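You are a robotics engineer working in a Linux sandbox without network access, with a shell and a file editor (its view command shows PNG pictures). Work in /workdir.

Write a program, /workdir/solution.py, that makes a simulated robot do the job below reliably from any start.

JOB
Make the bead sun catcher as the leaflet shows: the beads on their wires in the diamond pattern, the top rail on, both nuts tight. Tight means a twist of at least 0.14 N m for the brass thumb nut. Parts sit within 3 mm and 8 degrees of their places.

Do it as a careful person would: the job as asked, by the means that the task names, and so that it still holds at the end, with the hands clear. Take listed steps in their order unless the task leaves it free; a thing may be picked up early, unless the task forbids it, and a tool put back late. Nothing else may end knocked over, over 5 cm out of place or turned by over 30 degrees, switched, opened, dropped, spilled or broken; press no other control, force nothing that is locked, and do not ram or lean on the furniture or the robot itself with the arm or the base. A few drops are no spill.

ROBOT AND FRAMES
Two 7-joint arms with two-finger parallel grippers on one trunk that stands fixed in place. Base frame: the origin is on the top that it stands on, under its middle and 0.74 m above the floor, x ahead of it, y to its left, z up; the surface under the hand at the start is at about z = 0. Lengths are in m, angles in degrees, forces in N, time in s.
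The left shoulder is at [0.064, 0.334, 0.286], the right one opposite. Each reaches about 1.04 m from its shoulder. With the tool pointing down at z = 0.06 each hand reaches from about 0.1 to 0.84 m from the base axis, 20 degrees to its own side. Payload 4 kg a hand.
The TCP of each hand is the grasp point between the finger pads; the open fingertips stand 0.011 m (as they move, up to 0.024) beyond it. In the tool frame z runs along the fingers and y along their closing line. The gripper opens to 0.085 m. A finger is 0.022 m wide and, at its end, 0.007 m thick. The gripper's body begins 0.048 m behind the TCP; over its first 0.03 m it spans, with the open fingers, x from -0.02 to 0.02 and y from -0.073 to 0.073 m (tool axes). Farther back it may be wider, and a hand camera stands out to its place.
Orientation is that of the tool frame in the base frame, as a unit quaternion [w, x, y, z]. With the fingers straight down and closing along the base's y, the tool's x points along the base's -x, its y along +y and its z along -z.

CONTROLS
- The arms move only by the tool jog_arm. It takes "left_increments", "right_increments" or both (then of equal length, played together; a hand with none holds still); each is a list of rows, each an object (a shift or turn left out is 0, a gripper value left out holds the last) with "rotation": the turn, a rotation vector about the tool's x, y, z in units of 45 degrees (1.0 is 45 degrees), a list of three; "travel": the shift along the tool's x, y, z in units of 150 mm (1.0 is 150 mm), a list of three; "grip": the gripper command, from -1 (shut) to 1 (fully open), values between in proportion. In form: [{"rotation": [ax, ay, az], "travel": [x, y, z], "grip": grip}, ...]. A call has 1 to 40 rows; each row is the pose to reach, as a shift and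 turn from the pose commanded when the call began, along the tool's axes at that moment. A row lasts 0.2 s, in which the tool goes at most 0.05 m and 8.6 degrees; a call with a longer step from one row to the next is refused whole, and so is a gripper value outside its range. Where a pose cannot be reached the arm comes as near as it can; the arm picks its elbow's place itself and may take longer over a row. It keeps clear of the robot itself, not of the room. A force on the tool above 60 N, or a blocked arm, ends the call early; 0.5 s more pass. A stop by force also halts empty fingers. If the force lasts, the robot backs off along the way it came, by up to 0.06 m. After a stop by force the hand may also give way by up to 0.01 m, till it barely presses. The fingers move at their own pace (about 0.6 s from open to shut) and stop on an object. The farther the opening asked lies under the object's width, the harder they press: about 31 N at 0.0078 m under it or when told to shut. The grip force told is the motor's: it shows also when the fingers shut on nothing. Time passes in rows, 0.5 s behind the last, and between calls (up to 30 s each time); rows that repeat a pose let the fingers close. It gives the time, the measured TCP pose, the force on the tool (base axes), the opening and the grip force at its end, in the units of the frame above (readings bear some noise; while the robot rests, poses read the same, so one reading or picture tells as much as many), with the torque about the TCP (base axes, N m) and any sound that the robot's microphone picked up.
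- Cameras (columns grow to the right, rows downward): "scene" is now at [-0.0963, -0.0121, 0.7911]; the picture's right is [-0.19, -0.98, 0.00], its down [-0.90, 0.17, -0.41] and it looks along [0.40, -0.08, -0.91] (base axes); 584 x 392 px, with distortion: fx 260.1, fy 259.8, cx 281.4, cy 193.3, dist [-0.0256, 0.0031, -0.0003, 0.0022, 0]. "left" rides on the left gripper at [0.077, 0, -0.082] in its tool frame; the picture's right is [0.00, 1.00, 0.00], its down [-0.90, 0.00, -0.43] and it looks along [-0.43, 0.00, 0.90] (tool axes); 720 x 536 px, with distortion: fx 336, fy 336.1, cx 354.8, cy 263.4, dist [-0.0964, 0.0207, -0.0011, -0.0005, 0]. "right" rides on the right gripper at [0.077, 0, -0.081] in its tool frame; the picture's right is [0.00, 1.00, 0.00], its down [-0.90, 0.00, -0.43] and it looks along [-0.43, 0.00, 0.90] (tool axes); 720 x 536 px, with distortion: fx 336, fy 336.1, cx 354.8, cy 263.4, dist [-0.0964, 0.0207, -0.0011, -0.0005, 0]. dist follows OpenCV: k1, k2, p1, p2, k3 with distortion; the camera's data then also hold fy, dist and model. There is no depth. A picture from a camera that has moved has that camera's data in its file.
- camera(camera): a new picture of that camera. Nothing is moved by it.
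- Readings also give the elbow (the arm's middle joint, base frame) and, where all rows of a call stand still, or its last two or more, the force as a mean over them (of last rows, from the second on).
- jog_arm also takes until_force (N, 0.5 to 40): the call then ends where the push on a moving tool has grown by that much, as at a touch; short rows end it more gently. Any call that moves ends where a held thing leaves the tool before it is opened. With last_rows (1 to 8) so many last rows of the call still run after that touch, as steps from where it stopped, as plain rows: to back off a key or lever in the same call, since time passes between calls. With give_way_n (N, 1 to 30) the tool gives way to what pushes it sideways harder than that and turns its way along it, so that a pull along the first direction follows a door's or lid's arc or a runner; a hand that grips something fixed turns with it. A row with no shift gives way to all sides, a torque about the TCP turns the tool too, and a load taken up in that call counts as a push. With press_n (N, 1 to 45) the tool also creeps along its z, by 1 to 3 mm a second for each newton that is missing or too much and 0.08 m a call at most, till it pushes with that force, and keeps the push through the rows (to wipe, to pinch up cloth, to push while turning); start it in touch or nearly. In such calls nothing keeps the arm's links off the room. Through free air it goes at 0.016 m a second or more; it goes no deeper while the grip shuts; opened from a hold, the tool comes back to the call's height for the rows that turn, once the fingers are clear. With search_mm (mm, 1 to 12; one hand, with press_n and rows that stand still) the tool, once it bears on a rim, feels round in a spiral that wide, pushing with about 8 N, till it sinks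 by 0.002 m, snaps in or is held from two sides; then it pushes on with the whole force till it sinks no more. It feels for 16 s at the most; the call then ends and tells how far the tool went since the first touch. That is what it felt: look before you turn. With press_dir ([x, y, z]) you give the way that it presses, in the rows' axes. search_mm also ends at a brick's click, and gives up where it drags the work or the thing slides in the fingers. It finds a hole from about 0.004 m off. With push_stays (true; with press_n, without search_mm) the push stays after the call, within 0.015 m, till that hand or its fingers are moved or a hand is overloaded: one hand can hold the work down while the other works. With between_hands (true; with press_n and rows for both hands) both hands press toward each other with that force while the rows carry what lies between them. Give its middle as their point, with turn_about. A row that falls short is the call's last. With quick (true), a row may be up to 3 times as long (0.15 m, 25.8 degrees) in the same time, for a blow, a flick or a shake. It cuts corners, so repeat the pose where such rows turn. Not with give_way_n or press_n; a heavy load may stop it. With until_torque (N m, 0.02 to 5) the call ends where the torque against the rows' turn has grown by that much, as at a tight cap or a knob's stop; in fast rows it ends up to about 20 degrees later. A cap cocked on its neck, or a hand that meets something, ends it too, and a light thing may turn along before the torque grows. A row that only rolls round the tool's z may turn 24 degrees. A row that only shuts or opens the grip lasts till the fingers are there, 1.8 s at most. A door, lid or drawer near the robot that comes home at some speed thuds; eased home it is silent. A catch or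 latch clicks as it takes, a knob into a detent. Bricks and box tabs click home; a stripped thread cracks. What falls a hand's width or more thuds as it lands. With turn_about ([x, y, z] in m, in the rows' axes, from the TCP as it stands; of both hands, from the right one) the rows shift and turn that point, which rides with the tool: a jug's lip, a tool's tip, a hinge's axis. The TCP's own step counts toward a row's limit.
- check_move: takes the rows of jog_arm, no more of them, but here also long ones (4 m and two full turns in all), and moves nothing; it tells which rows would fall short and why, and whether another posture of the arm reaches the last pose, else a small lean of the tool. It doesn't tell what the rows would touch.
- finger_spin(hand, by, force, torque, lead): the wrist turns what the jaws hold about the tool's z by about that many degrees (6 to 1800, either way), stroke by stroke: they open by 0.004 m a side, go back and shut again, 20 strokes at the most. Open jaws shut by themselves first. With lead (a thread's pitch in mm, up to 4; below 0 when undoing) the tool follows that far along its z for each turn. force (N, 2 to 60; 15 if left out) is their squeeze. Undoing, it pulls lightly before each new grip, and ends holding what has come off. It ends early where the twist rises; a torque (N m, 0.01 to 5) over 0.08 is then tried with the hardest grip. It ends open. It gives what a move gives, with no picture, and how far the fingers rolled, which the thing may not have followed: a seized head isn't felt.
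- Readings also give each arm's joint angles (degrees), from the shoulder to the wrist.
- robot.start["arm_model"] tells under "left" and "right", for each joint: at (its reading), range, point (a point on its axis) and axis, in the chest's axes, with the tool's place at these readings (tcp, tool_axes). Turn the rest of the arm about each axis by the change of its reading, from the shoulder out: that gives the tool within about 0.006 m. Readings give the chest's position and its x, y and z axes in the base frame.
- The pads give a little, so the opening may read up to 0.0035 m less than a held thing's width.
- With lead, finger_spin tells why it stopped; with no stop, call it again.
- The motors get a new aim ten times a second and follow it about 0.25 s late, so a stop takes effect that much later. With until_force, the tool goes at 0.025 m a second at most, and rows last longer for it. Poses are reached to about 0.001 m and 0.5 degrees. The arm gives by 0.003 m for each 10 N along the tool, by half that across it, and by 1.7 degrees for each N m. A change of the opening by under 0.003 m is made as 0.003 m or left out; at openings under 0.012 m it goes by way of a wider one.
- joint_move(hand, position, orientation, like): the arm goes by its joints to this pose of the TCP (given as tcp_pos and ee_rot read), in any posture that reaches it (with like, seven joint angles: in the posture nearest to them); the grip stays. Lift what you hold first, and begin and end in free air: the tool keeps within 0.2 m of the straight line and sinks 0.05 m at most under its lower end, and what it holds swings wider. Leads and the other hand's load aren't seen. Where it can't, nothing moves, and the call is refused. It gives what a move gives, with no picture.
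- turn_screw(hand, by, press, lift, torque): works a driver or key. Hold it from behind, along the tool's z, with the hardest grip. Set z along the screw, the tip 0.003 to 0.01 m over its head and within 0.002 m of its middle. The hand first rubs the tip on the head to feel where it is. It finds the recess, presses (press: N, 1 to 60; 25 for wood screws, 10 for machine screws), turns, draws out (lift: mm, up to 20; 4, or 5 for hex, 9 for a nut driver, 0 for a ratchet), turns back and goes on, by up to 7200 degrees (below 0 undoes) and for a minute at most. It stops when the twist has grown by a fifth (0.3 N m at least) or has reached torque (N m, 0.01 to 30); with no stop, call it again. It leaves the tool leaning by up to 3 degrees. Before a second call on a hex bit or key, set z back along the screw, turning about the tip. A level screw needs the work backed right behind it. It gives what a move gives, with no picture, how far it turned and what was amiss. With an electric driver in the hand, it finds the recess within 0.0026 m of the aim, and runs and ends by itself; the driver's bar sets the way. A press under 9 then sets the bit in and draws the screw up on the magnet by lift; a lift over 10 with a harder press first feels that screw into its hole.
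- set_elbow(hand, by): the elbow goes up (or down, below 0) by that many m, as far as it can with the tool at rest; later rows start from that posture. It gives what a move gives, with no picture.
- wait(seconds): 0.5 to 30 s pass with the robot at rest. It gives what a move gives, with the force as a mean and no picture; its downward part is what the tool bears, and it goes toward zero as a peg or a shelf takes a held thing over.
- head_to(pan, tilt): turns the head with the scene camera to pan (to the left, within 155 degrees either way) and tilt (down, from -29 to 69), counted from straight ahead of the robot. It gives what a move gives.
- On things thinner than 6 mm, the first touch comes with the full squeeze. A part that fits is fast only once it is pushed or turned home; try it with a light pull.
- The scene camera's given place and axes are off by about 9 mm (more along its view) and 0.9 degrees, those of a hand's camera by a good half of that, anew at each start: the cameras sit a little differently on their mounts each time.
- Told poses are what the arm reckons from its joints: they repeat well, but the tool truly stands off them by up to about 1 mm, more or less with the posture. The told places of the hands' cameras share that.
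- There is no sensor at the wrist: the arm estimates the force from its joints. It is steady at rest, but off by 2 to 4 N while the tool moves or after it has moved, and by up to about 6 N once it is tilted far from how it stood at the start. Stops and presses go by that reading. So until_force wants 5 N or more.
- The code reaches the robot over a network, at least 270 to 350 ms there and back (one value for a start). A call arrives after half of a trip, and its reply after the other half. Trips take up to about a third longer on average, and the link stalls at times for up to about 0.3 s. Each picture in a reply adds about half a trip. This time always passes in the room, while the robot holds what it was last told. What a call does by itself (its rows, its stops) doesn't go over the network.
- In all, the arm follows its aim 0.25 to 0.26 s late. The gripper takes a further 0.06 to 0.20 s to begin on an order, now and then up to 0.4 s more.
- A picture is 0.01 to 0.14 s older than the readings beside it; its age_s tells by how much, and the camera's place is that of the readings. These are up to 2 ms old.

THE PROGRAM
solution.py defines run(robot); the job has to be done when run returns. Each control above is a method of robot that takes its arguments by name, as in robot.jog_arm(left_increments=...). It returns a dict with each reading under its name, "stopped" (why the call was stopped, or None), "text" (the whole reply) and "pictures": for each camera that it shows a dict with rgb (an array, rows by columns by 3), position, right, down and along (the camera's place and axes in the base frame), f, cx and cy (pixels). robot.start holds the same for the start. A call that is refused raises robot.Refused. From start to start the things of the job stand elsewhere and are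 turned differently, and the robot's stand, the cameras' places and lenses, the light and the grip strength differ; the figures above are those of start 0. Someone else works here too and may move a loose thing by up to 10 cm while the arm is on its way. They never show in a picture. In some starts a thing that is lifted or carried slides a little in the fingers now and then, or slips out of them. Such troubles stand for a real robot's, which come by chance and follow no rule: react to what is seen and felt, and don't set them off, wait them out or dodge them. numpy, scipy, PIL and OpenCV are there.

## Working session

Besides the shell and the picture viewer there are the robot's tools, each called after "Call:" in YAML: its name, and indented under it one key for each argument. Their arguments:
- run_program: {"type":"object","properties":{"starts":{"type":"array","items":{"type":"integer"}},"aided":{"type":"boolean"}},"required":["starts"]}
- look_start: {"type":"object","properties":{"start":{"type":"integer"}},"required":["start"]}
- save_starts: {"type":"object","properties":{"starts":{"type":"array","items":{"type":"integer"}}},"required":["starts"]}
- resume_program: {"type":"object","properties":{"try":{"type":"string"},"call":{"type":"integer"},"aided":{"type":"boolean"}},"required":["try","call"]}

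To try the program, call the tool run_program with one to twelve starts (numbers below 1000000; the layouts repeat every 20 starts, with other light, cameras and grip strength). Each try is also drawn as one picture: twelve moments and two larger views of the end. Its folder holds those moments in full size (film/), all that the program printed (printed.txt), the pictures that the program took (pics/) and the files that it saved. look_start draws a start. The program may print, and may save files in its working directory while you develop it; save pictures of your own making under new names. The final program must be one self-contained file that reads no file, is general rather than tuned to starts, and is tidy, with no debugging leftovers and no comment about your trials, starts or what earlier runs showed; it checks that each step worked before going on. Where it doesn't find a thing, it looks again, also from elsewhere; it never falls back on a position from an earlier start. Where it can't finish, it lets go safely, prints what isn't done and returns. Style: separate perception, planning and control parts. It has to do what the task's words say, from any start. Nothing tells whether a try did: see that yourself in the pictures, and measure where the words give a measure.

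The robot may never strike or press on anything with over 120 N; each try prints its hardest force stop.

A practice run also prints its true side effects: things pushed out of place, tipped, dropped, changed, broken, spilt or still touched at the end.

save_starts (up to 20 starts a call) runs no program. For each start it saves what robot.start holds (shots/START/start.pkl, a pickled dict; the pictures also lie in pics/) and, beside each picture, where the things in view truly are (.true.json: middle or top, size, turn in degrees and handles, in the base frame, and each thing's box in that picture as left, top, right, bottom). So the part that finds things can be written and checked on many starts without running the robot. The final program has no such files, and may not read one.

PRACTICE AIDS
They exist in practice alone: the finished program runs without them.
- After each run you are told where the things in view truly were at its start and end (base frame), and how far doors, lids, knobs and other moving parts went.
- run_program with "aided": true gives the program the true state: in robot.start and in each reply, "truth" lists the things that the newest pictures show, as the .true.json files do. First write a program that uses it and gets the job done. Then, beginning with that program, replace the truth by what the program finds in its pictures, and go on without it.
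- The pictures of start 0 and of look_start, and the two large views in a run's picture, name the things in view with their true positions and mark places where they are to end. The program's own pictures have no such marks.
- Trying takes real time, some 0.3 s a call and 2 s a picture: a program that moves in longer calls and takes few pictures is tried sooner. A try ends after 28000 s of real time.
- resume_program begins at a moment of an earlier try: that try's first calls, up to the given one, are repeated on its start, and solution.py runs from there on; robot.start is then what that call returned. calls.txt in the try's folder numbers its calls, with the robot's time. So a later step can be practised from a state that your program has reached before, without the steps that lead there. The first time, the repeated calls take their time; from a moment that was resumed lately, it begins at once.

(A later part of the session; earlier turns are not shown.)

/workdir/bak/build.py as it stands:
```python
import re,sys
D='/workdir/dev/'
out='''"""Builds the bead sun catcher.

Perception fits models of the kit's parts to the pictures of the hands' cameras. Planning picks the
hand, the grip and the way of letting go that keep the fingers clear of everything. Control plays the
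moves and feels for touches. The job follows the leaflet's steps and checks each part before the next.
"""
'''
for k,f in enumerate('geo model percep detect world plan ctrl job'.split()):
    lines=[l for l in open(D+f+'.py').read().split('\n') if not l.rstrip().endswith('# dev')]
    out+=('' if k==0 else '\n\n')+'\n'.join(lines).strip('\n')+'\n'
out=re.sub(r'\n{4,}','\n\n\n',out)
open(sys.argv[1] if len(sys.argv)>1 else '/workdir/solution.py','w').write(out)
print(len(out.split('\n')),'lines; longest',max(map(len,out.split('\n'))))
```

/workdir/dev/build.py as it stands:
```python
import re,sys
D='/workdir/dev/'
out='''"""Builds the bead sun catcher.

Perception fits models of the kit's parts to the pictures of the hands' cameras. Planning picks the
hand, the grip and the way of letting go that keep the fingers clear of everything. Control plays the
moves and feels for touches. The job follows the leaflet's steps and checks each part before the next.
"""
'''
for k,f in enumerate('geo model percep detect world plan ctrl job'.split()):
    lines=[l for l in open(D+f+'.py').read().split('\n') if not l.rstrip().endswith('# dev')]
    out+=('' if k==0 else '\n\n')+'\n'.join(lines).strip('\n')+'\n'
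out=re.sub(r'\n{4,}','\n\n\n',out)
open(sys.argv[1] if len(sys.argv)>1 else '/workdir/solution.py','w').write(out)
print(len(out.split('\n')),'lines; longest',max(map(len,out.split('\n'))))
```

```bash
cd /workdir; cat dev/world.py dev/ctrl.py; cat dev/ck.py
```

```text
from detect import *  # dev

# ======================================================================================
# Perception: what is known of the table
# ======================================================================================


class Slot:
    """A place in the sun catcher: which part belongs there, on which pin, and how high its middle sits."""

    def __init__(self, shape, colour, x, height, pin_length, label):
        self.shape, self.colour, self.label = shape, colour, label
        self.local, self.pin_length = Pose([x, 0, height]), pin_length

    def takes(self, part):
        return part.shape is self.shape and part.colour == self.colour


def assembly_steps():
    """The leaflet's steps, each a list of slots that may be filled in any order."""
    rail_top = SPACER_HEIGHT + RAIL_HEIGHT
    rows = [[Slot(BEAD, colour, x, (row + 0.5) * BEAD_HEIGHT, WIRE_LENGTH, f"{colour} bead of row {row + 1}, wire {k + 1}")
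             for k, (colour, x) in enumerate(zip(colours, WIRES))] for row, colours in enumerate(ROWS)]
    spacers = [Slot(SPACER, "brown", x, SPACER_HEIGHT / 2, POST_LENGTH, f"spacer {k + 1}") for k, x in enumerate(POSTS)]
    rail = [Slot(RAIL, "wood", 0, rail_top - RAIL_HEIGHT / 2, POST_LENGTH, "top rail")]
    nuts = [Slot(NUT, "gold", x, rail_top + NUT_HEIGHT / 2, POST_LENGTH, f"nut {k + 1}") for k, x in enumerate(POSTS)]
    return rows + [spacers, rail, nuts]


def levelled(base_pose):
    return Pose(np.r_[base_pose.p[:2], MAT_TOP + BASE_HEIGHT], turn(UP, heading(base_pose.R[:, 0])))


class World:
    """The mat, the leaflet, the base, the loose parts and the slots that are filled."""

    def __init__(self, views):
        self.filled, self.loose = [], []
        self.mat = find_mat(views)
        self.leaflet = find_leaflet(views, self.mat)
        self.base = find_base(views, [self.leaflet])
        self.loose = find_rail(views, self.mat, self.fixed())
        self.loose += discover(views, self.mat, self.things())
        refine_mounts(views, [self.base] + self.loose)
        self.mat = find_mat(views)
        self.survey(views)
        self.clutter = find_clutter(views, self.mat, self.things())

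    def seated(self, slot):
        return Part(slot.shape, slot.colour, self.base.pose @ slot.local)

    def fixed(self):
        return [self.leaflet, self.base] + [self.seated(slot) for slot in self.filled]

    def things(self, but=None):
        return self.fixed() + [part for part in self.loose if part is not but]

    def spare(self, slot):
        return [part for part in self.loose if slot.takes(part)]

    def lookalikes(self, slot):
        """The loose parts of the slot's hue that were taken for something else, from afar."""
        tone = self.seated(slot).tone
        return [part for part in self.loose if part.tone == tone and not slot.takes(part) and not part.close_looks]

    def survey(self, views, waiting=()):
        """Forget the loose parts and find everything anew, also what may sit in the waiting slots."""
        self.loose = []
        if not self.follow_base(views):
            self.refind_base(views)
        self.filled += [slot for slot in waiting if self.shows_seated(slot, views)]
        self.add_new_parts(views)

    def add_new_parts(self, views):
        known = len(self.loose)  # dev
        if all(part.shape is not RAIL for part in self.things()):
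            self.loose += find_rail(views, self.mat, self.things())
        self.loose += discover(views, self.mat, self.things())
        for part in self.loose[known:] * (len(views) == 1): note("new", part.name, part.pose.p, part.pose.axis, part.score)  # dev

    def base_near(self, pose, views, held):
        """(merit, base) fitted from a first guess. The merit counts its edges and the colours of the parts on it."""
        def mounted(pose):
            return [Part(slot.shape, slot.colour, pose @ slot.local) for slot in self.filled]

        others = [self.leaflet] + self.loose + list(held)
        base = fit(self.base.at(levelled(pose)), views, (0.01, 0.01, 0.0005), (0.1, 0.1, 2), others + mounted(pose), reach=9)
        parts = mounted(base.pose)
        colours = [agreement(part, views, others + parts) for part in parts if part.colour != "white"]
        return base.score + 0.3 * sum(weight * (min(colour, 1) - 0.5) for colour, weight in colours) / (
            1 + sum(weight for _, weight in colours)), base

    def follow_base(self, views, held=()):
        """Bring the base's place up to date; False if it doesn't show where it was."""
        pose = self.base.pose
        merit, base = self.base_near(pose, views, held)
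        if base.score < 0.5:
            nearby = [self.base_near(pose.shifted(0.006 * level(yaw)), views, held) for yaw in range(0, 360, 60)]
            merit, base = max([(merit + 0.05, base)] + nearby, key=lambda option: option[0])
        rival = max(self.base_near(base.pose @ Pose([x, 0, 0]), views, held)[0] for x in np.r_[-3:0, 1:4] * WIRES[3])
        there = rival < merit + 0.05 and base.score > (0.36 if np.linalg.norm(base.pose.p - pose.p) < 0.0025 else 0.48)
        note("base", (base.pose.p - self.base.pose.p) * 1000, heading(base.pose.R[:, 0]) - heading(self.base.pose.R[:, 0]), base.score, merit, rival, there)  # dev
        if there:
            self.base = base
        return there

    def refind_base(self, views, held=()):
        """Look for the base all over the views; False if it isn't in them."""
        found = find_base(views, [self.leaflet] + list(held)).pose
        if found.R[:, 0] @ self.base.pose.R[:, 0] < 0:
            found = found @ Pose(R=turn(UP, 180))
        options = [self.base_near(pose @ Pose([x, 0, 0]), views, held)
                   for pose in (self.base.pose, found) for x in np.arange(-6, 7) * 0.01]
        base = max(options, key=lambda option: option[0] - 0.5 * np.linalg.norm(option[1].pose.p - self.base.pose.p))[1]
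        note("refind", (base.pose.p - self.base.pose.p) * 1000, base.score)  # dev
        if base.score > 0.42:
            self.base = base
        return base.score > 0.42

    def review(self, view, but=None):
        """Drop the loose parts that are plainly gone from the view, and add those that are new in it."""
        for part in [part for part in self.loose if part is not but]:
            others = self.things(but=part)
            colour, weight = agreement(part, [view], others)
            if (weight > 0.7 and colour < 0.3 and view.scale(part.pose.p) > 800
                    and fit(part, [view], (0.003, 0.003, 0.001), (1, 1, 1), others).score < 0.25):
                note("gone", part.name, part.pose.p, colour, weight)  # dev
                self.loose.remove(part)
        self.add_new_parts([view])

    def sharpen(self, part, view):
        """Measure a loose part in a close view; if it isn't there, forget it and give False."""
        others = self.things(but=part)
        seen = remeasure_rail(part, view, others) if part.shape is RAIL else remeasure(part, view, self.mat, others)
        note("sharpen", part.name, part.pose.p, seen.name, seen.pose.p, seen.pose.axis, seen.score, agreement(seen, [view], others))  # dev
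        if not shows(seen, [view], others):
            self.loose.remove(part)
            return False
        seen = rested(seen, [view], others)
        part.shape, part.colour, part.pose, part.score = seen.shape, seen.colour, seen.pose, seen.score
        part.close_looks += 1
        return True

    def nut_on_post(self, slot, view):
        """The nut on the slot's post, at whatever height, or None."""
        self.follow_base([view], [self.seated(slot)])
        nut = self.seated(slot)
        seen = best_first(fit(nut.at(nut.pose.shifted(rise * UP)), [view], (0.0004, 0.0004, 0.005), (1, 1, 0.1), reach=6)
                          for rise in (0, 0.003, 0.006, 0.009))[0]
        note("nut", (seen.pose.p - nut.pose.p) * 1000, seen.score, view.tool.inverse()(seen.pose.p) * 1000)  # dev
        return seen if seen.score > 0.3 else None

    def shows_seated(self, slot, views):
        """Whether the slot's part shows down on its seat; a nut may still be on its way there."""
        part = self.seated(slot)
        others = [other for other in self.things() if other is not self.base]
        guesses = [fit(part.at(part.pose.shifted(rise * UP)), views, (0.001, 0.001, 0.005), (1, 1, 0.5), others, reach=5)
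                   for rise in (0, 0.007, 0.014)]
        seen = max(guesses, key=lambda guess: guess.score - 4 * abs(guess.pose.p[2] - part.pose.p[2]))
        note("seat", slot.label, (seen.pose.p - part.pose.p) * 1000, seen.score, agreement(seen, views, others))  # dev
        return shows(seen, views, others) and (slot.shape is NUT or abs(seen.pose.p[2] - part.pose.p[2]) < 0.007)
from plan import *  # dev
import devlog  # dev

# ======================================================================================
# Control
# ======================================================================================


class Link:
    """The robot and its latest readings."""

    def __init__(self, robot):
        self.robot, self.readings = robot, robot.start

    def call(self, control, **arguments):
        """The control's reply; None if the call is refused."""
        try:
            reply = getattr(self.robot, control)(**arguments)
        except self.robot.Refused:
            note("Refused", control, __import__("sys").exc_info()[1])  # dev
            return None
        if "left_tcp_pos" in reply:
            self.readings = reply
        devlog.call(control, arguments, reply)  # dev
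        return reply

    def play(self, paths, opening=None, **guards):
        """Take each hand through its poses (paths of equal length); False if a stop ended that early."""
        done, length = 0, len(next(iter(paths.values())))
        while done < length:
            if done and any(hand.miss(path[done - 1]) > 0.002 for hand, path in paths.items()):
                return False
            count = min(hand.rows_in_one_call(path[done:]) for hand, path in paths.items())
            rows = {f"{hand.name}_increments": hand.rows(path[done:done + count], opening) for hand, path in paths.items()}
            reply = self.call("jog_arm", **rows, **guards)
            if not reply or reply["stopped"]:
                return False
            done += count
        return True


class Hand:
    """One arm with its gripper and its camera."""

    def __init__(self, link, name):
        self.link, self.name = link, name
        self.arm = Arm(link.readings["arm_model"][name], np.array(link.readings["chest position"]))
        self.camera = Camera(link.readings["pictures"][name])
        self.parked = False

    def reading(self, what):
        return np.array(self.link.readings[f"{self.name}_{what}"])

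    @property
    def pose(self):
        return Pose(self.reading("tcp_pos"), Rotation.from_quat(np.roll(self.reading("ee_rot"), -1)).as_matrix())

    @property
    def opening(self):
        return float(self.reading("opening"))

    def effort(self, joints):
        """What it costs to take this hand to the joint angles."""
        return 0.4 * self.parked + np.abs(joints - self.reading("joint angles")).max() / 300

    def look(self):
        picture = self.link.call("camera", camera=self.name)["pictures"][self.name]
        return View(self.camera, picture["rgb"], self.pose, self.opening)

    def rows(self, poses, opening=None):
        back = self.pose.inverse()
        grip = {} if opening is None else {"grip": float(np.clip(2 * opening / MAX_OPENING - 1, -1, 1))}
        return [{"travel": (step.p / 0.15).tolist(), **grip,
                 "rotation": (Rotation.from_matrix(step.R).as_rotvec(degrees=True) / 45).tolist()}
                for step in (back @ pose for pose in poses)]

    def rows_in_one_call(self, poses):
        far = [np.degrees(np.linalg.norm(pose_change(self.pose, pose)[3:])) > 168 for pose in poses[:40]]
        return far.index(True) if any(far) else len(far)

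    def can_follow(self, poses):
        """Whether the arm can take the poses, one after the other."""
        marks = poses[::-(len(poses) // 40 + 1)][::-1]
        reply = self.link.call("check_move", **{f"{self.name}_increments": self.rows(marks)})
        return bool(reply) and f"{self.name} hand would fall short" not in reply

    def follow(self, poses, opening=None, **guards):
        return self.link.play({self: poses}, opening, **guards)

    def go(self, goal, opening=None, stride=STRIDE, **guards):
        """Go straight to the pose; False if a stop ended that early."""
        return self.follow(glide(self.pose, goal, stride=stride) + [goal], opening, **guards)

    def miss(self, goal):
        """How far the tool is from the pose; a turn counts by what it does 0.1 m away."""
        change = pose_change(self.pose, goal)
        return max(np.linalg.norm(change[:3]), 0.1 * np.linalg.norm(change[3:]))

    def settle_at(self, goal, within):
        for _ in range(2):
            if self.miss(goal) > within:
                self.go(goal)
        return self.miss(goal) < 0.0025

    def rise(self, height, opening=None):
        self.go(self.pose.shifted(height * UP), opening, stride=0.025)

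    def grip(self, opening):
        self.link.call("jog_arm", **{f"{self.name}_increments": self.rows([self.pose], opening)})

    @property
    def gripping(self):
        return self.opening > 0.004 and self.reading("gripper_force") > 4

    def spin(self, degrees, **options):
        """Turn what is between the fingers clockwise; True if the twist rose to the torque asked for."""
        reply = self.link.call("finger_spin", hand=self.name, by=degrees, **options)
        return bool(reply) and "rose" in (reply["stopped"] or "")

    def drag(self, shift):
        """Come down on what is just under the fingertips and take it along."""
        self.go(self.pose.shifted(-0.018 * UP), stride=0.002, until_force=5)
        self.go(self.pose.shifted(shift), stride=0.004, press_n=8, press_dir=(-self.pose.R[2]).tolist())

    def swing_to(self, goal):
        """Go to the pose by the joints, into an easy posture; False if that can't be done."""
        posture = self.arm.posture([goal])
        orientation = np.roll(Rotation.from_matrix(goal.R).as_quat(), 1).tolist()
        return bool(posture and self.link.call("joint_move", hand=self.name, position=goal.p.tolist(),
                                               orientation=orientation, like=posture[1].tolist()))

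    def hull(self, opening=None, load=None):
        """Points on the hand and on what it holds, in the tool frame."""
        points = hand_points(round(max(self.opening, opening or 0), 3))[::3]
        return points if load is None else np.vstack([points, load])

    def travel(self, goal, terrain, load=None, opening=None, visit=None):
        """Go to the pose through free air, if from there the arm can also visit another pose and get away upward."""
        points = self.hull(opening, load)
        away = goal.shifted(np.clip(0.22 - goal.p[2], 0, 0.07) * UP)
        onward = (glide(goal, visit) if visit else []) + [goal, away]
        for attempt in range(2):
            for path in routes(self.arm, self.pose, goal, terrain, points):
                if self.can_follow(path + onward):
                    self.parked = False
                    return self.follow(path + [goal], opening) and self.miss(goal) < 0.005
            if attempt or not self.change_posture(goal, terrain, points):
                return False

    def change_posture(self, goal, terrain, points):
        """Go up into free air and there take a posture that suits the pose."""
        high = self.arm.staging
        self.parked = False
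        for _ in range(3):
            for R in (self.pose.R, attitude(attitude_angles(self.pose.R)[0]), high.R):
                for path in routes(self.arm, self.pose, Pose(high.p, R), terrain, points):
                    if self.can_follow(path):
                        return self.follow(path) and (self.swing_to(Pose(high.p, goal.R)) or self.swing_to(high))
            self.back_out(terrain, points)
        return False

    def back_out(self, terrain, points):
        """Get out of a corner of the arm's range: go up as far as it goes, then toward open space, easing the wrist."""
        self.rise(0.04)
        start, eased = self.pose, self.arm.eased(self.reading("joint angles"))
        inward = 0.08 * unit((self.arm.staging.p - start.p + 1e-6) * [1, 1, 0])
        for shift, R in itertools.product((inward + 0.02 * UP, inward, 0.02 * UP, 0 * UP), (eased, start.R)):
            path = glide(start, Pose(start.p + shift, R), stride=0.015)
            if terrain.clear(path, points, 0.004) and self.can_follow(path):
                note("EASE", shift)  # dev
                self.follow(path)
                return
# offline access to a dev run: checkpoints, views
import sys; sys.path.insert(0,'/workdir/dev')
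from phase import *
import job, harness, glob, os, detect
def ckpts(r): return sorted(int(os.path.basename(f)[:-4]) for f in glob.glob(f'/workdir/runs/{r}/ckpt/*.pkl'))
def job_at(r,n):
    J=harness.load(r,max([k for k in ckpts(r) if k<=n] or ckpts(r)[:1]),None); return J
def views_of(r,J,ns): 
    cams={(r,h.name):h.camera for h in J.hands}; return [view_of(r,n,cams) for n in ns]
def tours(r):
    out=[];cur=[]
    for l in open(f'/workdir/runs/{r}/log.txt'):
        w=l.split()
        if len(w)>2 and w[2]=='camera': cur.append(int(w[1][1:]))
        elif len(w)>2 and w[2]=='joint_move': cur=[]
        elif len(w)>1 and w[1] in('world','survey'): out.append(cur[-12:]); cur=[]
    return out
```

```bash
cd /workdir; python dev/build.py; python -c "import solution"; cat dev/detect.py
```

```text
2169 lines; longest 135
from percep import *  # dev

# ======================================================================================
# Perception: finding things
# ======================================================================================

BEAD_COLOURS = ("red", "blue", "white", "yellow", "green", "orange")
# colours that patches of the base's wood can have
WOODEN_COLOURS = ("orange", "brown")


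def fill_holes(mask, largest):
    count, labels, stats, _ = cv2.connectedComponentsWithStats(1 - mask, connectivity=4)
    return mask | (stats[:, cv2.CC_STAT_AREA] < largest)[labels]


def patches(view, tone):
    return fill_holes(cv2.morphologyEx(view.masks[tone], cv2.MORPH_CLOSE, disc(4 if tone == "brown" else 1)), 900)


def spots(view, mask, least, most):
    """Pixels at the middle of the mask's patches that are between two radii (m) thick."""
    depth = cv2.GaussianBlur(cv2.distanceTransform(mask, cv2.DIST_L2, 5), (0, 0), 1.0)
    rows, columns = np.nonzero((depth >= cv2.dilate(depth, disc(5))) & (depth > 2.5))
    if not len(rows):
        return []
    uv, thick = np.c_[columns, rows].astype(float), depth[rows, columns] + 0.5
    ground = view.ground(0.018, uv)
    radius = thick / view.scale(ground)
    good = in_work_area(ground) & (radius > least) & (radius < most)
    kept = []
    for k in sorted(np.flatnonzero(good), key=lambda k: -thick[k]):
        if all(np.linalg.norm(uv[k] - uv[j]) > 1.3 * thick[j] for j in kept):
            kept.append(k)
    return list(uv[kept])


def showing(part, view, others):
    """The share of the part that is in view, and pixels spread over that share."""
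    points = part.pose(part.shape.skin[::max(1, len(part.shape.skin) // 150)] * 0.75)
    seen = view.sees(points, [other for other in others if other is not part])
    return seen.mean(), view.project(points[seen])


def fill(part, view, others=()):
    """The shares of the part's outline that are in view, and of that, that show the part's colour."""
    shown, uv = showing(part, view, others)
    return shown, sample(view.masks[part.tone], uv, cv2.INTER_NEAREST).mean() if shown else 0.0


def right_gold(part, views, others):
    """False for a nut that shows the yellow bead's greener hue, and for a yellow bead that doesn't."""
    if part.tone != "gold":
        return True
    greenest = 0
    for view in views:
        shown, uv = showing(part, view, others)
        tints = sample(view.tint, uv)[sample(view.masks["gold"], uv, cv2.INTER_NEAREST) > 0] if shown > 0.3 else []
        if len(tints) > 15:
            greenest = max(greenest, np.percentile(tints @ [-2, 1], 80))
    return (greenest > 0.75) == (part.shape is BEAD)


def bead_sightings(view):
    """(colour, pixel of the middle) of the beads that plainly stand upright in the view."""
    sightings = []
    for colour in BEAD_COLOURS:
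        for uv in spots(view, patches(view, Part(BEAD, colour, None).tone), 0.006, 0.016):
            bead = Part(BEAD, colour, Pose(view.ground(0.018, uv[None])[0]))
            bead = fit(bead, [view], (0.02, 0.02, 0.01), (1, 1, 1), reach=6)
            shown, coloured = fill(bead, view)
            if bead.score > 0.55 and shown > 0.95 and coloured > 0.6:
                sightings.append((colour, view.project(bead.pose.p)))
    return sightings


def calibrate(views):
    """Find how the cameras sit on the hands, from beads that show in several views; False if too few do."""
    cameras = list({id(view.camera): view.camera for view in views}.values())
    seen = [(k, colour, uv) for k, view in enumerate(views) for colour, uv in bead_sightings(view)]
    if len(seen) < 10:
        return False
    view_of = np.array([k for k, _, _ in seen])
    colours = np.array([colour for _, colour, _ in seen])
    rays = np.array([unit(views[k].camera.directions(uv[None])[0]) for k, _, uv in seen])

    def sight_lines(x):
        for camera, error in zip(cameras, x.reshape(-1, 6)):
            camera.mount = CAMERA_MOUNT @ Pose(error[:3] * 0.005, turn(error[3:], 0.5))
        poses = [view.pose for view in views]
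        eyes, turns = np.array([pose.p for pose in poses]), np.array([pose.R for pose in poses])
        return eyes[view_of], np.einsum("nij,nj->ni", turns[view_of], rays)

    def on_level(eyes, ways, z):
        return (eyes + ways * ((z - eyes[:, 2]) / ways[:, 2])[:, None])[:, :2]

    levels = (BEAD_HEIGHT / 2, MAT_TOP + BEAD_HEIGHT / 2)
    first, second = np.nonzero((colours[:, None] == colours) & (view_of[:, None] < view_of))

    def gaps(x):
        eyes, ways = sight_lines(x)
        places = np.array([on_level(eyes, ways, z) for z in levels])
        return places[:, first] - places[:, second]

    x = np.zeros(6 * len(cameras))
    for gate in (0.03, 0.018, 0.01, 0.005, 0.003):
        sizes = np.linalg.norm(gaps(x), axis=2)
        pairs = np.flatnonzero(sizes.min(0) < gate)
        floor = sizes.argmin(0)[pairs] if gate < 0.015 else np.ones(len(pairs), int)
        x = least_squares(lambda x: np.r_[gaps(x)[floor, pairs].ravel() / (gate / 3), x], x, loss="soft_l1").x
    return (np.linalg.norm(gaps(x), axis=2).min(0) < 0.003).sum() >= 20


CELL = 0.002
GRID = np.stack(np.meshgrid(np.arange(*WORK_AREA[0], CELL), np.arange(*WORK_AREA[1], CELL), indexing="ij"), -1)


def from_above(views, z, layer, others=()):
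    """A layer of each view laid on the level z of the work area; NaN where the view doesn't show it."""
    points = np.dstack([GRID, np.full(GRID.shape[:2], z)])
    maps = []
    for view in views:
        clear = view.clear_of(others)
        uv = view.project(points)
        steep = unit(view.pose.p - points)[..., 2] > 0.55
        seen = view.inside(uv) & steep & (sample(clear, uv, cv2.INTER_NEAREST) > 0)
        maps.append(np.where(seen, sample(layer(view).astype(np.float32), uv), np.nan))
    return np.array(maps)


def mean_seen(maps):
    return np.nansum(maps, 0) / np.maximum(np.isfinite(maps).sum(0), 1)


def rectangles(evidence, pattern, extent, yaws, count=1):
    """The best places (score, pose) of a pattern(along, across) in a map, apart from each other."""
    steps = np.arange(-round(extent / CELL), round(extent / CELL) + 1) * CELL
    offsets = np.stack(np.meshgrid(steps, steps, indexing="ij"), -1)
    scores = []
    for yaw in yaws:
        kernel = pattern(offsets @ level(yaw)[:2], offsets @ level(yaw + 90)[:2]).astype(np.float32)
        scores.append(cv2.filter2D(evidence.astype(np.float32), -1, kernel / kernel.clip(0).sum(),
                                   borderType=cv2.BORDER_CONSTANT))
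    best, turned = np.max(scores, 0), np.argmax(scores, 0)
    found = []
    for _ in range(count):
        cell = np.unravel_index(best.argmax(), best.shape)
        found.append((best[cell], Pose(np.r_[GRID[cell], 0], turn(UP, yaws[turned[cell]]))))
        best[np.linalg.norm(GRID - GRID[cell], axis=2) < 0.04] = -1
    return found


def plank(shape):
    """The pattern of a shape's first body: wood inside, none around."""
    length, width = shape.bodies[0].points.max(0)[:2]

    def pattern(a, b):
        within = (np.abs(a) < length) & (np.abs(b) < width)
        return within - 1.0 * (~within & (np.abs(a) < length + 0.03) & (np.abs(b) < width + 0.012))
    return pattern


def wood_map(views, z, others):
    return mean_seen(2 * from_above(views, z, lambda view: view.masks["wood"], others) - 1)


def find_mat(views):
    """The mat, by its thin pale border."""
    length, width = MAT.bodies[0].points.max(0)[:2] - 0.001
    ridges = mean_seen(from_above(
        views, MAT_TOP, lambda view: np.clip(cv2.morphologyEx(view.light, cv2.MORPH_TOPHAT, disc(3)) / 0.3, 0, 1)))
    border = lambda a, b: np.exp(-0.5 * (np.maximum(np.abs(a) - length, np.abs(b) - width) / 0.0025) ** 2)
    (score, pose), = rectangles(ridges, border, 0.35, np.arange(80, 100.1, 0.5))
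    return Part(MAT, "plain", pose.shifted(MAT_TOP * UP), score)


def find_base(views, others=()):
    top = MAT_TOP + BASE_HEIGHT
    (_, pose), = rectangles(wood_map(views, top, others), plank(BASE), 0.16, np.arange(0, 180, 3))
    base = Part(BASE, "wood", pose.shifted(top * UP))
    base = fit(base, views, (0.02, 0.02, 0.0005), (0.1, 0.1, 5), others, reach=12)
    return fit(base, views, (0.02, 0.02, 0.002), (1, 1, 5), others)


def find_rail(views, mat, others):
    rails = []
    for top in (RAIL_HEIGHT, MAT_TOP + REST_HEIGHT + RAIL_HEIGHT):
        for score, pose in rectangles(wood_map(views, top, others), plank(RAIL), 0.15, np.arange(0, 180, 3), 3):
            if score > 0.2 and belongs_here(mat, pose.p):
                rail = Part(RAIL, "wood", pose.shifted((top - RAIL_HEIGHT / 2) * UP))
                rail = fit(rail, views, (0.02, 0.02, 0.01), (2, 6, 6), others, reach=12, axes=pose.R)
                rails.append(fit(rail, views, (0.02, 0.02, 0.01), (6, 6, 6), others, reach=6))
    return [rested(rail, views, others) for rail in best_first(rails)[:1] if rail.score > 0.5]


def find_leaflet(views, mat):
    """The leaflet, by the pale margin along its foot beyond the mat."""
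    shade = mean_seen(from_above(views, 0.0, lambda view: np.log(view.light + 0.05)))
    past = -mat.pose.inverse()(np.dstack([GRID, np.zeros(GRID.shape[:2])]))[..., 1] - MAT.points[:, 1].max()
    evidence = np.clip(shade - np.median(shade[(past > 0.005) & (past < 0.02)]), -0.1, 0.35) * (past > 0.005)
    length = LEAFLET.points[:, 0].max()
    margin = lambda a, b: (np.abs(a) < length + 0.02) * (np.abs(b) < 0.012) * np.where((b < 0) & (np.abs(a) < length), 1, -1)
    (score, pose), = rectangles(evidence, margin, 0.25, np.arange(70, 110.1, 1))
    return Part(LEAFLET, "white", pose, score)


def floor_at(mat, points):
    local = mat.pose.inverse()(points)
    return np.where((np.abs(local[..., :2]) < MAT.points.max(0)[:2]).all(-1), MAT_TOP, 0.0)


def nearest_floor(height):
    """The height of the table, the mat or the base's top, whichever is nearest."""
    return min((0.0, MAT_TOP, MAT_TOP + BASE_HEIGHT), key=lambda floor: abs(floor - height))


def on_ledge(base, point):
    """Whether a place is over the base's top and off its pins."""
    x, y, _ = base.pose.inverse()(point)
    return abs(x) < BASE.points[:, 0].max() and abs(y) < BASE.points[:, 1].max() and np.hypot(x - np.r_[WIRES, POSTS], y).min() > 0.009


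def floors_under(view, uv, mat, others):
    """The heights of what a small part at the pixel may rest on."""
    floors = [floor_at(mat, view.ground(0.018, uv[None])[0])]
    return floors + [base.pose.p[2] for base in others
                     if base.shape is BASE and on_ledge(base, view.ground(base.pose.p[2] + 0.01, uv[None])[0])]


def beyond_mat(mat, point):
    return (np.abs(mat.pose.inverse()(point)[:2]) - MAT.points.max(0)[:2]).max()


def belongs_here(mat, point):
    """Whether a place is near enough to the mat for a part of this kit."""
    return beyond_mat(mat, point) < 0.18


def resting_ways(shape):
    """(axis, height of the middle) of the ways in which a small part can rest on a level top."""
    if shape is BEAD:
        return [(UP, BEAD_HEIGHT / 2)] + [(level(yaw), 0.012) for yaw in range(0, 180, 30)]
    lying = [(level(yaw) + rise * UP, height) for yaw in range(0, 360, 40) for rise, height in ((0, 0.011), (0.55, 0.01))]
    return [(UP, NUT_HEIGHT / 2), (-UP, NUT_HEIGHT / 2)] + lying


def settle(part, views, others, reach, rise=0.004):
    """Fit a part that rests on something; rise is how unsure its height is."""
    if abs(part.pose.axis[2]) > 0.96 and part.shape is not RAIL:
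        upright = along(part.pose.p, np.sign(part.pose.axis[2]) * UP)
        return fit(part.at(upright), views, (0.02, 0.02, rise), (0.3, 0.3, 0.01), others, reach)
    return fit(part, views, (0.02, 0.02, rise), (6, 6, 6), others, reach)


def resting_pose(part):
    """The part's pose put right onto the level top under it; None if it doesn't seem to rest on one."""
    pose = part.pose
    if abs(pose.axis[2]) > 0.997 and abs(pose.R[2, 0]) < 0.021:
        pose = Pose(pose.p, turn(np.degrees(np.cross(pose.axis, np.sign(pose.axis[2]) * UP))) @ pose.R)
    elif part.shape is RAIL:
        return None
    foot = pose(part.shape.points)[:, 2].min()
    gap = foot - nearest_floor(foot)
    return pose.shifted(-gap * UP) if abs(gap) < 0.004 else None


def rested(part, views, others):
    """The part fitted anew at the height of what it rests on, which is surer than a height from pictures."""
    pose = resting_pose(part)
    if not pose:
        return part
    return part.at(fit(part.at(pose), views, (0.01, 0.01, 1e-5), (0.01, 0.01, 2), others, reach=3).pose, part.score)


def best_first(parts):
    return sorted(parts, key=lambda part: -part.score)


def standing_nut(part):
    return part.shape is NUT and abs(part.pose.axis[2]) > 0.96


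def turned_over(nut, view, held=False):
    """A standing nut fitted the other way up, with its head on the same line of sight."""
    head, axis = nut.pose([0, 0, NUT_HEAD_MIDDLE]), nut.pose.axis
    if not held:
        head = view.ground(head[2] - 2 * NUT_HEAD_MIDDLE * axis[2], view.project(head[None]))[0]
    other = nut.at(along(head + NUT_HEAD_MIDDLE * axis, -axis))
    return fit(other, [view], (0.004, 0.004, 0.004), (3, 3, 3), reach=10) if held else settle(other, [view], (), 6, 0.0005)


def true_way_up(part, view, held=False):
    """The part, or the nut turned over if it fits about as well: a raised collar's edges are faint."""
    if not standing_nut(part):
        return part
    return max(part, turned_over(part, view, held), key=lambda nut: nut.score - 0.05 * nut.pose.axis[2])


def small_part_guesses(view, floor, colour, uv, others):
    """The beads or nuts that a round patch might be, each fitted to the view."""
    def at_pixel(uv, height):
        return view.ground(floor + height, uv[None])[0]

    middles = [at_pixel(uv, BEAD_HEIGHT / 2)] + [at_pixel(uv, BEAD_HEIGHT) - BEAD_HEIGHT / 2 * UP] * (colour == "white")
    reach = int(np.clip(0.003 * view.scale(middles[0]), 4, 9))
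    round_one = best_first(settle(Part(BEAD, colour, Pose(p)), [view], others, reach, 0.002) for p in middles)[0]
    if round_one.score < 0.2:
        return []
    kinds = [(BEAD, colour, view.project(round_one.pose.p))] + [(NUT, "gold", uv)] * (colour == "yellow")
    guesses = [settle(Part(shape, paint, along(at_pixel(pixel, height), axis)), [view], others, reach, 0.002)
               for shape, paint, pixel in kinds for axis, height in resting_ways(shape)]
    return guesses + [turned_over(guess, view) for guess in guesses if standing_nut(guess)]


def spacer_guesses(view, mat, pixels, others):
    """The standing, leaning or lying spacers that a long patch might be, each fitted to the view."""
    flat = view.ground(0.011, pixels)
    way = np.linalg.svd(flat - flat.mean(0), full_matrices=False)[2][0]
    order = np.argsort(flat @ way)
    if np.ptp(flat @ way) > 0.25:
        return []
    poses = []
    for end, inward in ((order[:len(order) // 6 + 1], way), (order[-len(order) // 6:], -way)):
        floor = floor_at(mat, flat[end].mean(0))
        foot = view.ground(floor + 0.008, pixels[end]).mean(0) - 0.004 * inward
        to_eye = view.pose.p - foot
        upward = unit(to_eye - (to_eye @ inward) * inward)
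        for rise in np.radians([0, 25, 50, 75]):
            axis = np.cos(rise) * inward + np.sin(rise) * upward
            poses.append(along(foot + SPACER_HEIGHT / 2 * axis, axis))
        poses.append(along(view.ground(floor + 0.004, pixels[end]).mean(0) + (SPACER_HEIGHT / 2 - 0.004) * UP, UP))
    rough = best_first(settle(Part(SPACER, "brown", pose), [view], others, 12) for pose in poses)
    return [settle(spacer, [view], others, 5) for spacer in rough[:6]]


def agreement(part, views, others):
    """How much of the part's colour shows where it should (1 is enough), and in how many views it should."""
    shares = np.array([fill(part, view, others) for view in views])
    weights = shares[:, 0] * (shares[:, 0] > 0.5)
    enough = 0.22 if part.colour == "white" else 0.5
    return weights @ shares[:, 1] / max(weights.sum(), 1e-6) / enough, weights.sum()


def shows(part, views, others):
    """Whether a fitted part's edges and its colour together tell that it is there."""
    return part.score > 0.26 and part.score + 0.2 * agreement(part, views, others)[0] > 0.44


def discover(views, mat, known):
    """The beads, spacers and nuts in the views that aren't among the known parts."""
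    found, doubtful = [], []

    def admit(part, least_score, least_colour, least_views):
        others = known + found
        colour, weight = agreement(part, views, others)
        apart = all(np.linalg.norm(part.pose.p - other.pose.p) > 0.015 for other in others)
        good = part.score > least_score and colour > least_colour and weight > least_views
        if good and apart and belongs_here(mat, part.pose.p):
            found.append(rested(part, views, others))
        return good

    def consider(guesses):
        guesses = best_first(part for part in guesses if part.score > 0.25)
        guesses = [part for shape in (BEAD, SPACER, NUT) for part in [g for g in guesses if g.shape is shape][:3]]
        guesses = [part for part in guesses if right_gold(part, views, known + found)]
        if len(views) > 1:
            guesses = [settle(part, views, known + found, 9) if part.shape is SPACER else part for part in guesses]
            guesses = [settle(part, views, known + found, 5) for part in guesses]
        for part in best_first(guesses)[:1]:
            if not admit(part, 0.48 if len(views) == 1 else 0.36 if part.shape is SPACER else 0.42, 1, 0):
                doubtful.append(part)

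    for colour in ("red", "blue", "green", "orange", "yellow", "brown", "white"):
        for view in views:
            hiding = [part for part in known + found if part.shape is not BASE or colour in WOODEN_COLOURS]
            mask = patches(view, "gold" if colour == "yellow" else colour) & view.clear_of(hiding)
            if colour == "brown":
                mask = cv2.morphologyEx(mask, cv2.MORPH_OPEN, disc(3))
                labels = cv2.connectedComponents(mask)[1]
                for label in {labels[int(v), int(u)] for u, v in spots(view, mask, 0.005, 0.016)}:
                    consider(spacer_guesses(view, mat, np.argwhere(labels == label)[::3, ::-1].astype(float), known + found))
            else:
                for uv in spots(view, mask, 0.0045, 0.016):
                    if belongs_here(mat, view.ground(0.018, uv[None])[0]):
                        consider(guess for floor in floors_under(view, uv, mat, known)
                                 for guess in small_part_guesses(view, floor, colour, uv, known + found))
    for part in best_first(doubtful):
        admit(part, 0.3, 1.25, 1.5)
    return found


def remeasure(part, view, mat, others):
    """A bead, spacer or nut fitted to a close view; where in doubt, all that it might be are tried."""
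    seen = settle(part, [view], others, 8, 0.0005)
    doubtful = part.tone == "gold" or abs(seen.pose.axis[2]) < 0.96 or seen.score < 0.5
    if part.shape is SPACER or seen.score < 0.2 or not doubtful:
        return seen
    colour = "yellow" if part.shape is NUT else part.colour
    uv = view.project(seen.pose.p)
    guesses = [guess for floor in floors_under(view, uv, mat, others) for guess in small_part_guesses(view, floor, colour, uv, others)]
    guesses = best_first(guess for guess in guesses if right_gold(guess, [view], others))
    guesses = best_first(settle(guess, [view], others, 4, 0.0005) for guess in guesses[:4])
    to_beat = seen.score + 0.05 if right_gold(seen, [view], others) else 0
    return true_way_up(guesses[0] if guesses and guesses[0].score > to_beat else seen, view)


def remeasure_rail(rail, view, others):
    """The rail fitted to a close view, also as if it had slid by one or two of its holes."""
    guesses = [fit(rail.at(rail.pose.shifted(x * rail.pose.R[:, 0])), [view], (0.005, 0.005, 0.001), (2, 2, 2), others, reach=8)
               for x in WIRES]
    note("rail guesses", [g.score for g in guesses])  # dev
    return max(guesses, key=lambda guess: guess.score - 0.5 * np.linalg.norm(guess.pose.p - rail.pose.p))


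def measure_held(part, view):
    """The part between the fingers as the view shows it, or None. It may have slid or swung on the pads."""
    reach = 10 if part.shape is BEAD else 14
    swing = 2 if part.shape is RAIL else 6
    options = dict(shift=(0.004, 0.001, 0.004), tilt=(1, max(swing, 3), 1), axes=view.tool.R)
    seen = fit(fit(part, [view], reach=reach, **options), [view], **options)
    if seen.score < 0.5:
        pinch = view.tool @ Pose([0, 0, 0.017])
        changes = [Pose([x, 0, z], turn([0, 2.5 * swing, 0], k)) for k in range(-7, 8)
                   for x, z in ((0, 0), (-0.006, 0), (0.006, 0), (0, -0.006), (0, 0.006))]
        guesses = (part.at(pinch @ change @ pinch.inverse() @ part.pose) for change in changes)
        other = fit(best_first(fit(guess, [view], reach=reach, **options) for guess in guesses)[0], [view], **options)
        seen = other if other.score > seen.score + 0.1 else seen
    return true_way_up(seen, view, held=True) if seen.score > 0.3 else None


def refine_mounts(views, parts):
    """Adjust the cameras' mounts and the parts' places together, on all their edges."""
    cameras = list({id(view.camera): view.camera for view in views}.values())
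    mounts = [camera.mount for camera in cameras]
    for wide in (5, 3, 2):
        sigmas = [np.r_[[0.003] * 3, np.radians([0.4] * 3)]] * len(cameras)
        sigmas += [np.r_[[0.0002] * 3, np.radians([0.04] * 3)]] * len(views)
        gone = [pose_change(mount, camera.mount, mount.R) for mount, camera in zip(mounts, cameras)] + [np.zeros(6)] * len(views)
        for part in parts:
            flat = part.shape is not RAIL and abs(part.pose.axis[2]) > 0.9994 and resting_pose(part)
            sigmas.append(np.r_[0.02, 0.02, 0.0002, np.radians([0.1, 0.1, 1])] if flat else np.r_[[0.01] * 3, [0.05] * 3])
            gone.append(pose_change(flat or part.pose, part.pose))
        evidence = []
        for (k, view), (j, part) in itertools.product(enumerate(views), enumerate(parts)):
            edges = edge_evidence(part, view, [other for other in parts if other is not part], wide)
            if edges:
                where, likely, own = edges
                pulls, twists = own[:, :3], own[:, 3:] + np.cross(part.pose.p - view.pose.p, own[:, :3])
                jacobian = np.zeros((len(own), len(sigmas), 6), np.float32)
                jacobian[:, cameras.index(view.camera)] = -np.c_[pulls @ view.pose.R, twists @ view.pose.R]
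                jacobian[:, len(cameras) + k] = jacobian[:, cameras.index(view.camera)]
                jacobian[:, len(cameras) + len(views) + j] = own
                evidence.append((where, likely * 0.2, jacobian.reshape(len(own), -1)))
        steps = snap_to_edges(evidence, np.diag(np.concatenate(sigmas) ** -2), np.concatenate(gone), wide)[0].reshape(-1, 6)
        for camera, step in zip(cameras, steps):
            camera.mount = camera.mount @ Pose(step[:3], turn(np.degrees(step[3:])))
        for part, step in zip(parts, steps[-len(parts):]):
            part.pose = stepped(part.pose, step)


def find_clutter(views, mat, known):
    """Cells of the table beside the mat that hold something foreign."""
    coloured = lambda view: 1 - view.masks["plain"]
    cells = mean_seen(from_above(views, 0.01, coloured, known)) > 0.6
    beside = np.abs(mat.pose.inverse()(np.dstack([GRID, np.zeros(GRID.shape[:2])]))[..., 0]) > MAT.points[:, 0].max() + 0.08
    return GRID[cv2.morphologyEx((cells & beside).astype(np.uint8), cv2.MORPH_OPEN, disc(2)) > 0]
```

```bash
cd /workdir; grep -v -E "^\S+ +#[0-9]+ (jog_arm|check_move)" runs/024_start0/log.txt | tail -120 | cut -c1-190
```

```text
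722 REVISE failed
722 MOVE nut 1 right [0.3550 0.1055 0.0198] [53.7 0.0000 0.0000] [90.0 -44.7 0.0000] False 7.3
731   #331 camera right rt 1127
731 sharpen nut [0.3550 0.1055 0.0198] nut [0.3549 0.1056 0.0198] [-0.5242 -0.6749 0.5193] 0.6105 (2.0 1.0)
743   #338 camera right rt 1149
743 held [0.2056 0.3683 -0.9238] 3.0 0.4541
754   #345 camera right rt 1168
754 sharpen nut [0.2151 -0.0393 0.0207] nut [0.2150 -0.0394 0.0179] [0.0001 0.0004 1.0000] 0.5366 (2.0 1.0)
754 MOVE nut 1 right [0.2150 -0.0392 0.0180] [130.0 0.0000 0.0000] [103.1 0.0000 0.0000] True 0.3671
760   #348 camera right rt 1176
760 sharpen nut [0.2150 -0.0392 0.0180] nut [0.2147 -0.0376 0.0179] [0.0000 -0.0001 1.0000] 0.5609 (2.0 1.0)
772   #355 camera right rt 1194
772 held ([0.2268 0.4144 -0.7594] 3.5 0.5974)
772 base [0.5285 -0.2261 0.0454] -0.0944 0.7247 0.7795 0.7061 True
776 lowered 0.0057 0.0003
839   #358 finger_spin r 0 {'by': 1080, 'torque': 0.07, 'lead': 1.25} [0.3007 -0.1854 0.1445] J (41 11 11 130 -2 38 -155) F (0 0 1) op 0.0325 0  fingers rolled: 950.0 | strokes: 6
839   #359 camera right rt 1378
839 base [-0.7623 0.0307 0.1063] -0.0022 0.7093 0.7093 0.4265 True
839 nut [-0.2589 0.0859 3.1] 0.4854 [-0.1877 0.3933 19.2]
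841 spun False 0.0031
904   #361 finger_spin r 0 {'by': 1080, 'torque': 0.07, 'lead': 1.25} [0.2984 -0.1836 0.1412] J (91 55 106 132 -53 77 -175) F (-2 -1 1) op 0.0325 0  fingers rolled: 810.0 | strokes: 6
904   #362 camera right rt 1549
904 base [-0.4625 1.8 0.0535] -1.2 0.3987 0.4615 0.4788 True
904 nut [0.0168 0.2698 1.3] 0.4968 [0.3235 0.3437 17.7]
906 spun False 0.0013
956   #364 finger_spin r 0 {'by': 1080, 'torque': 0.07, 'lead': 1.25} [0.2977 -0.1834 0.1405] J (74 15 52 131 -19 41 -29) F (-1 0 0) op 0.0325 0 the twist at the wrist rose to the torque ask
956   #365 camera right rt 1682
956 base [0.5086 -0.5725 0.0039] -0.7025 0.4879 0.6304 0.3951 True
956 nut [0.1197 0.0706 0.5881] 0.4614 [0.5123 0.3311 17.7]
958 spun True 0.0006
971   #367 finger_spin r 0 {'by': 90, 'torque': 0.15, 'force': 60} [0.2977 -0.1840 0.1418] J (76 15 54 131 -19 41 -38) F (0 1 0) op 0.0325 0 the twist at the wrist rose to the torque asked f
984   #368 finger_spin r 0 {'by': 60, 'torque': 0.22, 'force': 60} [0.2979 -0.1843 0.1411] J (76 15 55 131 -20 41 -43) F (0 0 1) op 0.0325 0 the twist at the wrist rose to the torque asked f
984   #369 camera right rt 1760
984 base [-0.3803 0.0565 -0.0530] -0.2442 0.5838 0.5838 0.3811 True
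984 nut [-0.0552 -0.0127 0.1047] 0.4282 [-0.9741 0.2303 18.8]
987 INSPECT yellow bead [0.3963 -0.2117 0.0210]
999   #374 camera right rt 1784
999 sharpen yellow bead [0.3963 -0.2117 0.0210] yellow bead [0.3967 -0.2108 0.0226] [0.0002 0.0002 1.0000] 0.6499 (1.1 1.0)
1011   #377 joint_move r 0  [0.4198 -0.2197 0.2994] J (-16 14 -41 95 10 74 62) F (-2 0 -2) op 0.0384 0  
1018   #380 joint_move l 0  [0.4199 0.2202 0.2999] J (-17 14 -43 95 10 74 61) F (0 0 -1) op 0.0851 0  
1020   #382 camera left rt 1814
1020   #383 camera right rt 1816
1024   #385 camera left rt 1822
1024   #386 camera right rt 1824
1027   #388 camera left rt 1828
1027   #389 camera right rt 1831
1030   #391 camera left rt 1835
1030   #392 camera right rt 1838
1035   #394 camera left rt 1844
1035   #395 camera right rt 1846
1039   #397 camera left rt 1852
1039   #398 camera right rt 1855
1039 base [0.1719 -0.0152 0.1852] 0.0573 0.4186 0.6066 0.3317 True
1039 seat nut 2 [0.2888 0.1210 -0.3491] 0.0865 (0.6617 1.7)
1039 survey (17 0 1 0)
1039     red bead [0.0467 0.2174 0.0110] 1.0000 0.4662
1039     red bead [0.2900 -0.3488 0.0210] 1.0000 0.4391
1039     red bead [0.3927 0.2790 0.0110] 1.0000 0.4893
1039     red bead [0.3808 0.1621 0.0210] 1.0000 0.4918
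1039     blue bead [0.3447 0.2583 0.0210] 1.0000 0.5358
1039     blue bead [0.3015 0.0468 0.0210] 1.0000 0.4532
1039     blue bead [0.1759 0.1374 0.0210] 1.0000 0.4202
1039     blue bead [0.1453 -0.0497 0.0210] 1.0000 0.4362
1039     green bead [0.2370 -0.2105 0.0210] 1.0000 0.4415
1039     orange bead [0.2937 0.2373 0.0210] 1.0000 0.4269
1039     yellow bead [0.3963 -0.2119 0.0210] 1.0000 0.4366
1039     white bead [0.2468 0.2171 0.0210] 1.0000 0.5159
1039     white bead [0.2608 0.2811 0.0110] 1.0000 0.4996
1039     white bead [0.3361 -0.2468 0.0210] 1.0000 0.4611
1039     white bead [0.4115 -0.4036 0.0110] 1.0000 0.4623
1039     white bead [0.2338 -0.2724 0.0210] 1.0000 0.5160
1039     white bead [0.1424 -0.4049 0.0110] 1.0000 0.4001
1039     nut [0.3734 -0.2469 0.0130] 1.0000 0.3881
1039 MOVE nut 2 right [0.3734 -0.2469 0.0130] [-170.0 0.0000 0.0000] [-169.1 -0.0001 0.0000] True 0.5391
1067   #403 camera right rt 1901
1067 sharpen nut [0.3734 -0.2469 0.0130] nut [0.3731 -0.2463 0.0130] [-0.0001 0.0000 1.0000] 0.4877 (2.0 1.0)
1067 REVISE failed
1067 INSPECT yellow bead [0.3963 -0.2119 0.0210]
1076   #406 camera right rt 1919
1076 sharpen yellow bead [0.3963 -0.2119 0.0210] yellow bead [0.3961 -0.2109 0.0211] [-0.0002 -0.0000 1.0000] 0.5763 (2.0 1.0)
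1088   #409 joint_move r 0  [0.4201 -0.2198 0.2998] J (-16 14 -42 95 10 74 62) F (-2 -1 0) op 0.0364 0  
1094   #412 joint_move l 0  [0.4201 0.2199 0.3001] J (-17 14 -43 95 10 74 62) F (0 -1 -2) op 0.0851 0  
1096   #414 camera left rt 1945
1096   #415 camera right rt 1947
1100   #417 camera left rt 1954
1100   #418 camera right rt 1956
1103   #420 camera left rt 1960
1103   #421 camera right rt 1962
1108   #423 camera left rt 1969
1108   #424 camera right rt 1971
1113   #426 camera left rt 1978
1113   #427 camera right rt 1980
1113 base [-0.3537 0.1409 -0.2600] -0.0525 0.4734 0.6629 0.3963 True
1113 seat nut 2 [0.5136 -0.4753 0.1103] 0.0823 (0.5874 6.0)
1113 survey (17 0 1 0)
1113     red bead [0.3925 0.2792 0.0110] 1.0000 0.4501
1113     red bead [0.3805 0.1624 0.0210] 1.0000 0.4901
1113     red bead [0.0465 0.2171 0.0110] 1.0000 0.4521
1113     red bead [0.2898 -0.3488 0.0210] 1.0000 0.4465
1113     blue bead [0.3446 0.2581 0.0210] 1.0000 0.5437
1113     blue bead [0.3013 0.0467 0.0210] 1.0000 0.5503
1113     blue bead [0.1759 0.1373 0.0210] 1.0000 0.5313
1113     orange bead [0.2936 0.2373 0.0210] 1.0000 0.4700
1113     yellow bead [0.3962 -0.2118 0.0210] 1.0000 0.5684
1113     nut [0.3732 -0.2467 0.0134] 1.0000 0.4354
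1113     white bead [0.2468 0.2170 0.0210] 1.0000 0.5707
1113     white bead [0.2608 0.2809 0.0110] 1.0000 0.5307
1113     white bead [0.3361 -0.2467 0.0210] 1.0000 0.5599
1113     white bead [0.2341 -0.2727 0.0210] 1.0000 0.5342
1113     white bead [0.4115 -0.4036 0.0110] 1.0000 0.4943
1113     white bead [0.1437 -0.4046 0.0110] 1.0000 0.5538
1113     green bead [0.2370 -0.2101 0.0210] 1.0000 0.4025
1113     blue bead [0.1453 -0.0496 0.0210] 1.0000 0.3672
1113 MOVE nut 2 right [0.3732 -0.2467 0.0134] [-170.0 0.0000 0.0000] [-169.2 0.0023 0.0000] True 0.5664
1136   #432 camera right rt 2019
1136 sharpen nut [0.3732 -0.2467 0.0134] nut [0.3755 -0.2463 0.0134] [0.0006 0.0001 -1.0000] 0.3762 (2.0 1.0)
1136 REVISE failed
1136 INSPECT yellow bead [0.3962 -0.2118 0.0210]
1148   #435 camera right rt 2040
1148 sharpen yellow bead [0.3962 -0.2118 0.0210] yellow bead [0.3959 -0.2111 0.0210] [-0.0004 -0.0000 1.0000] 0.5467 (2.0 1.0)
```

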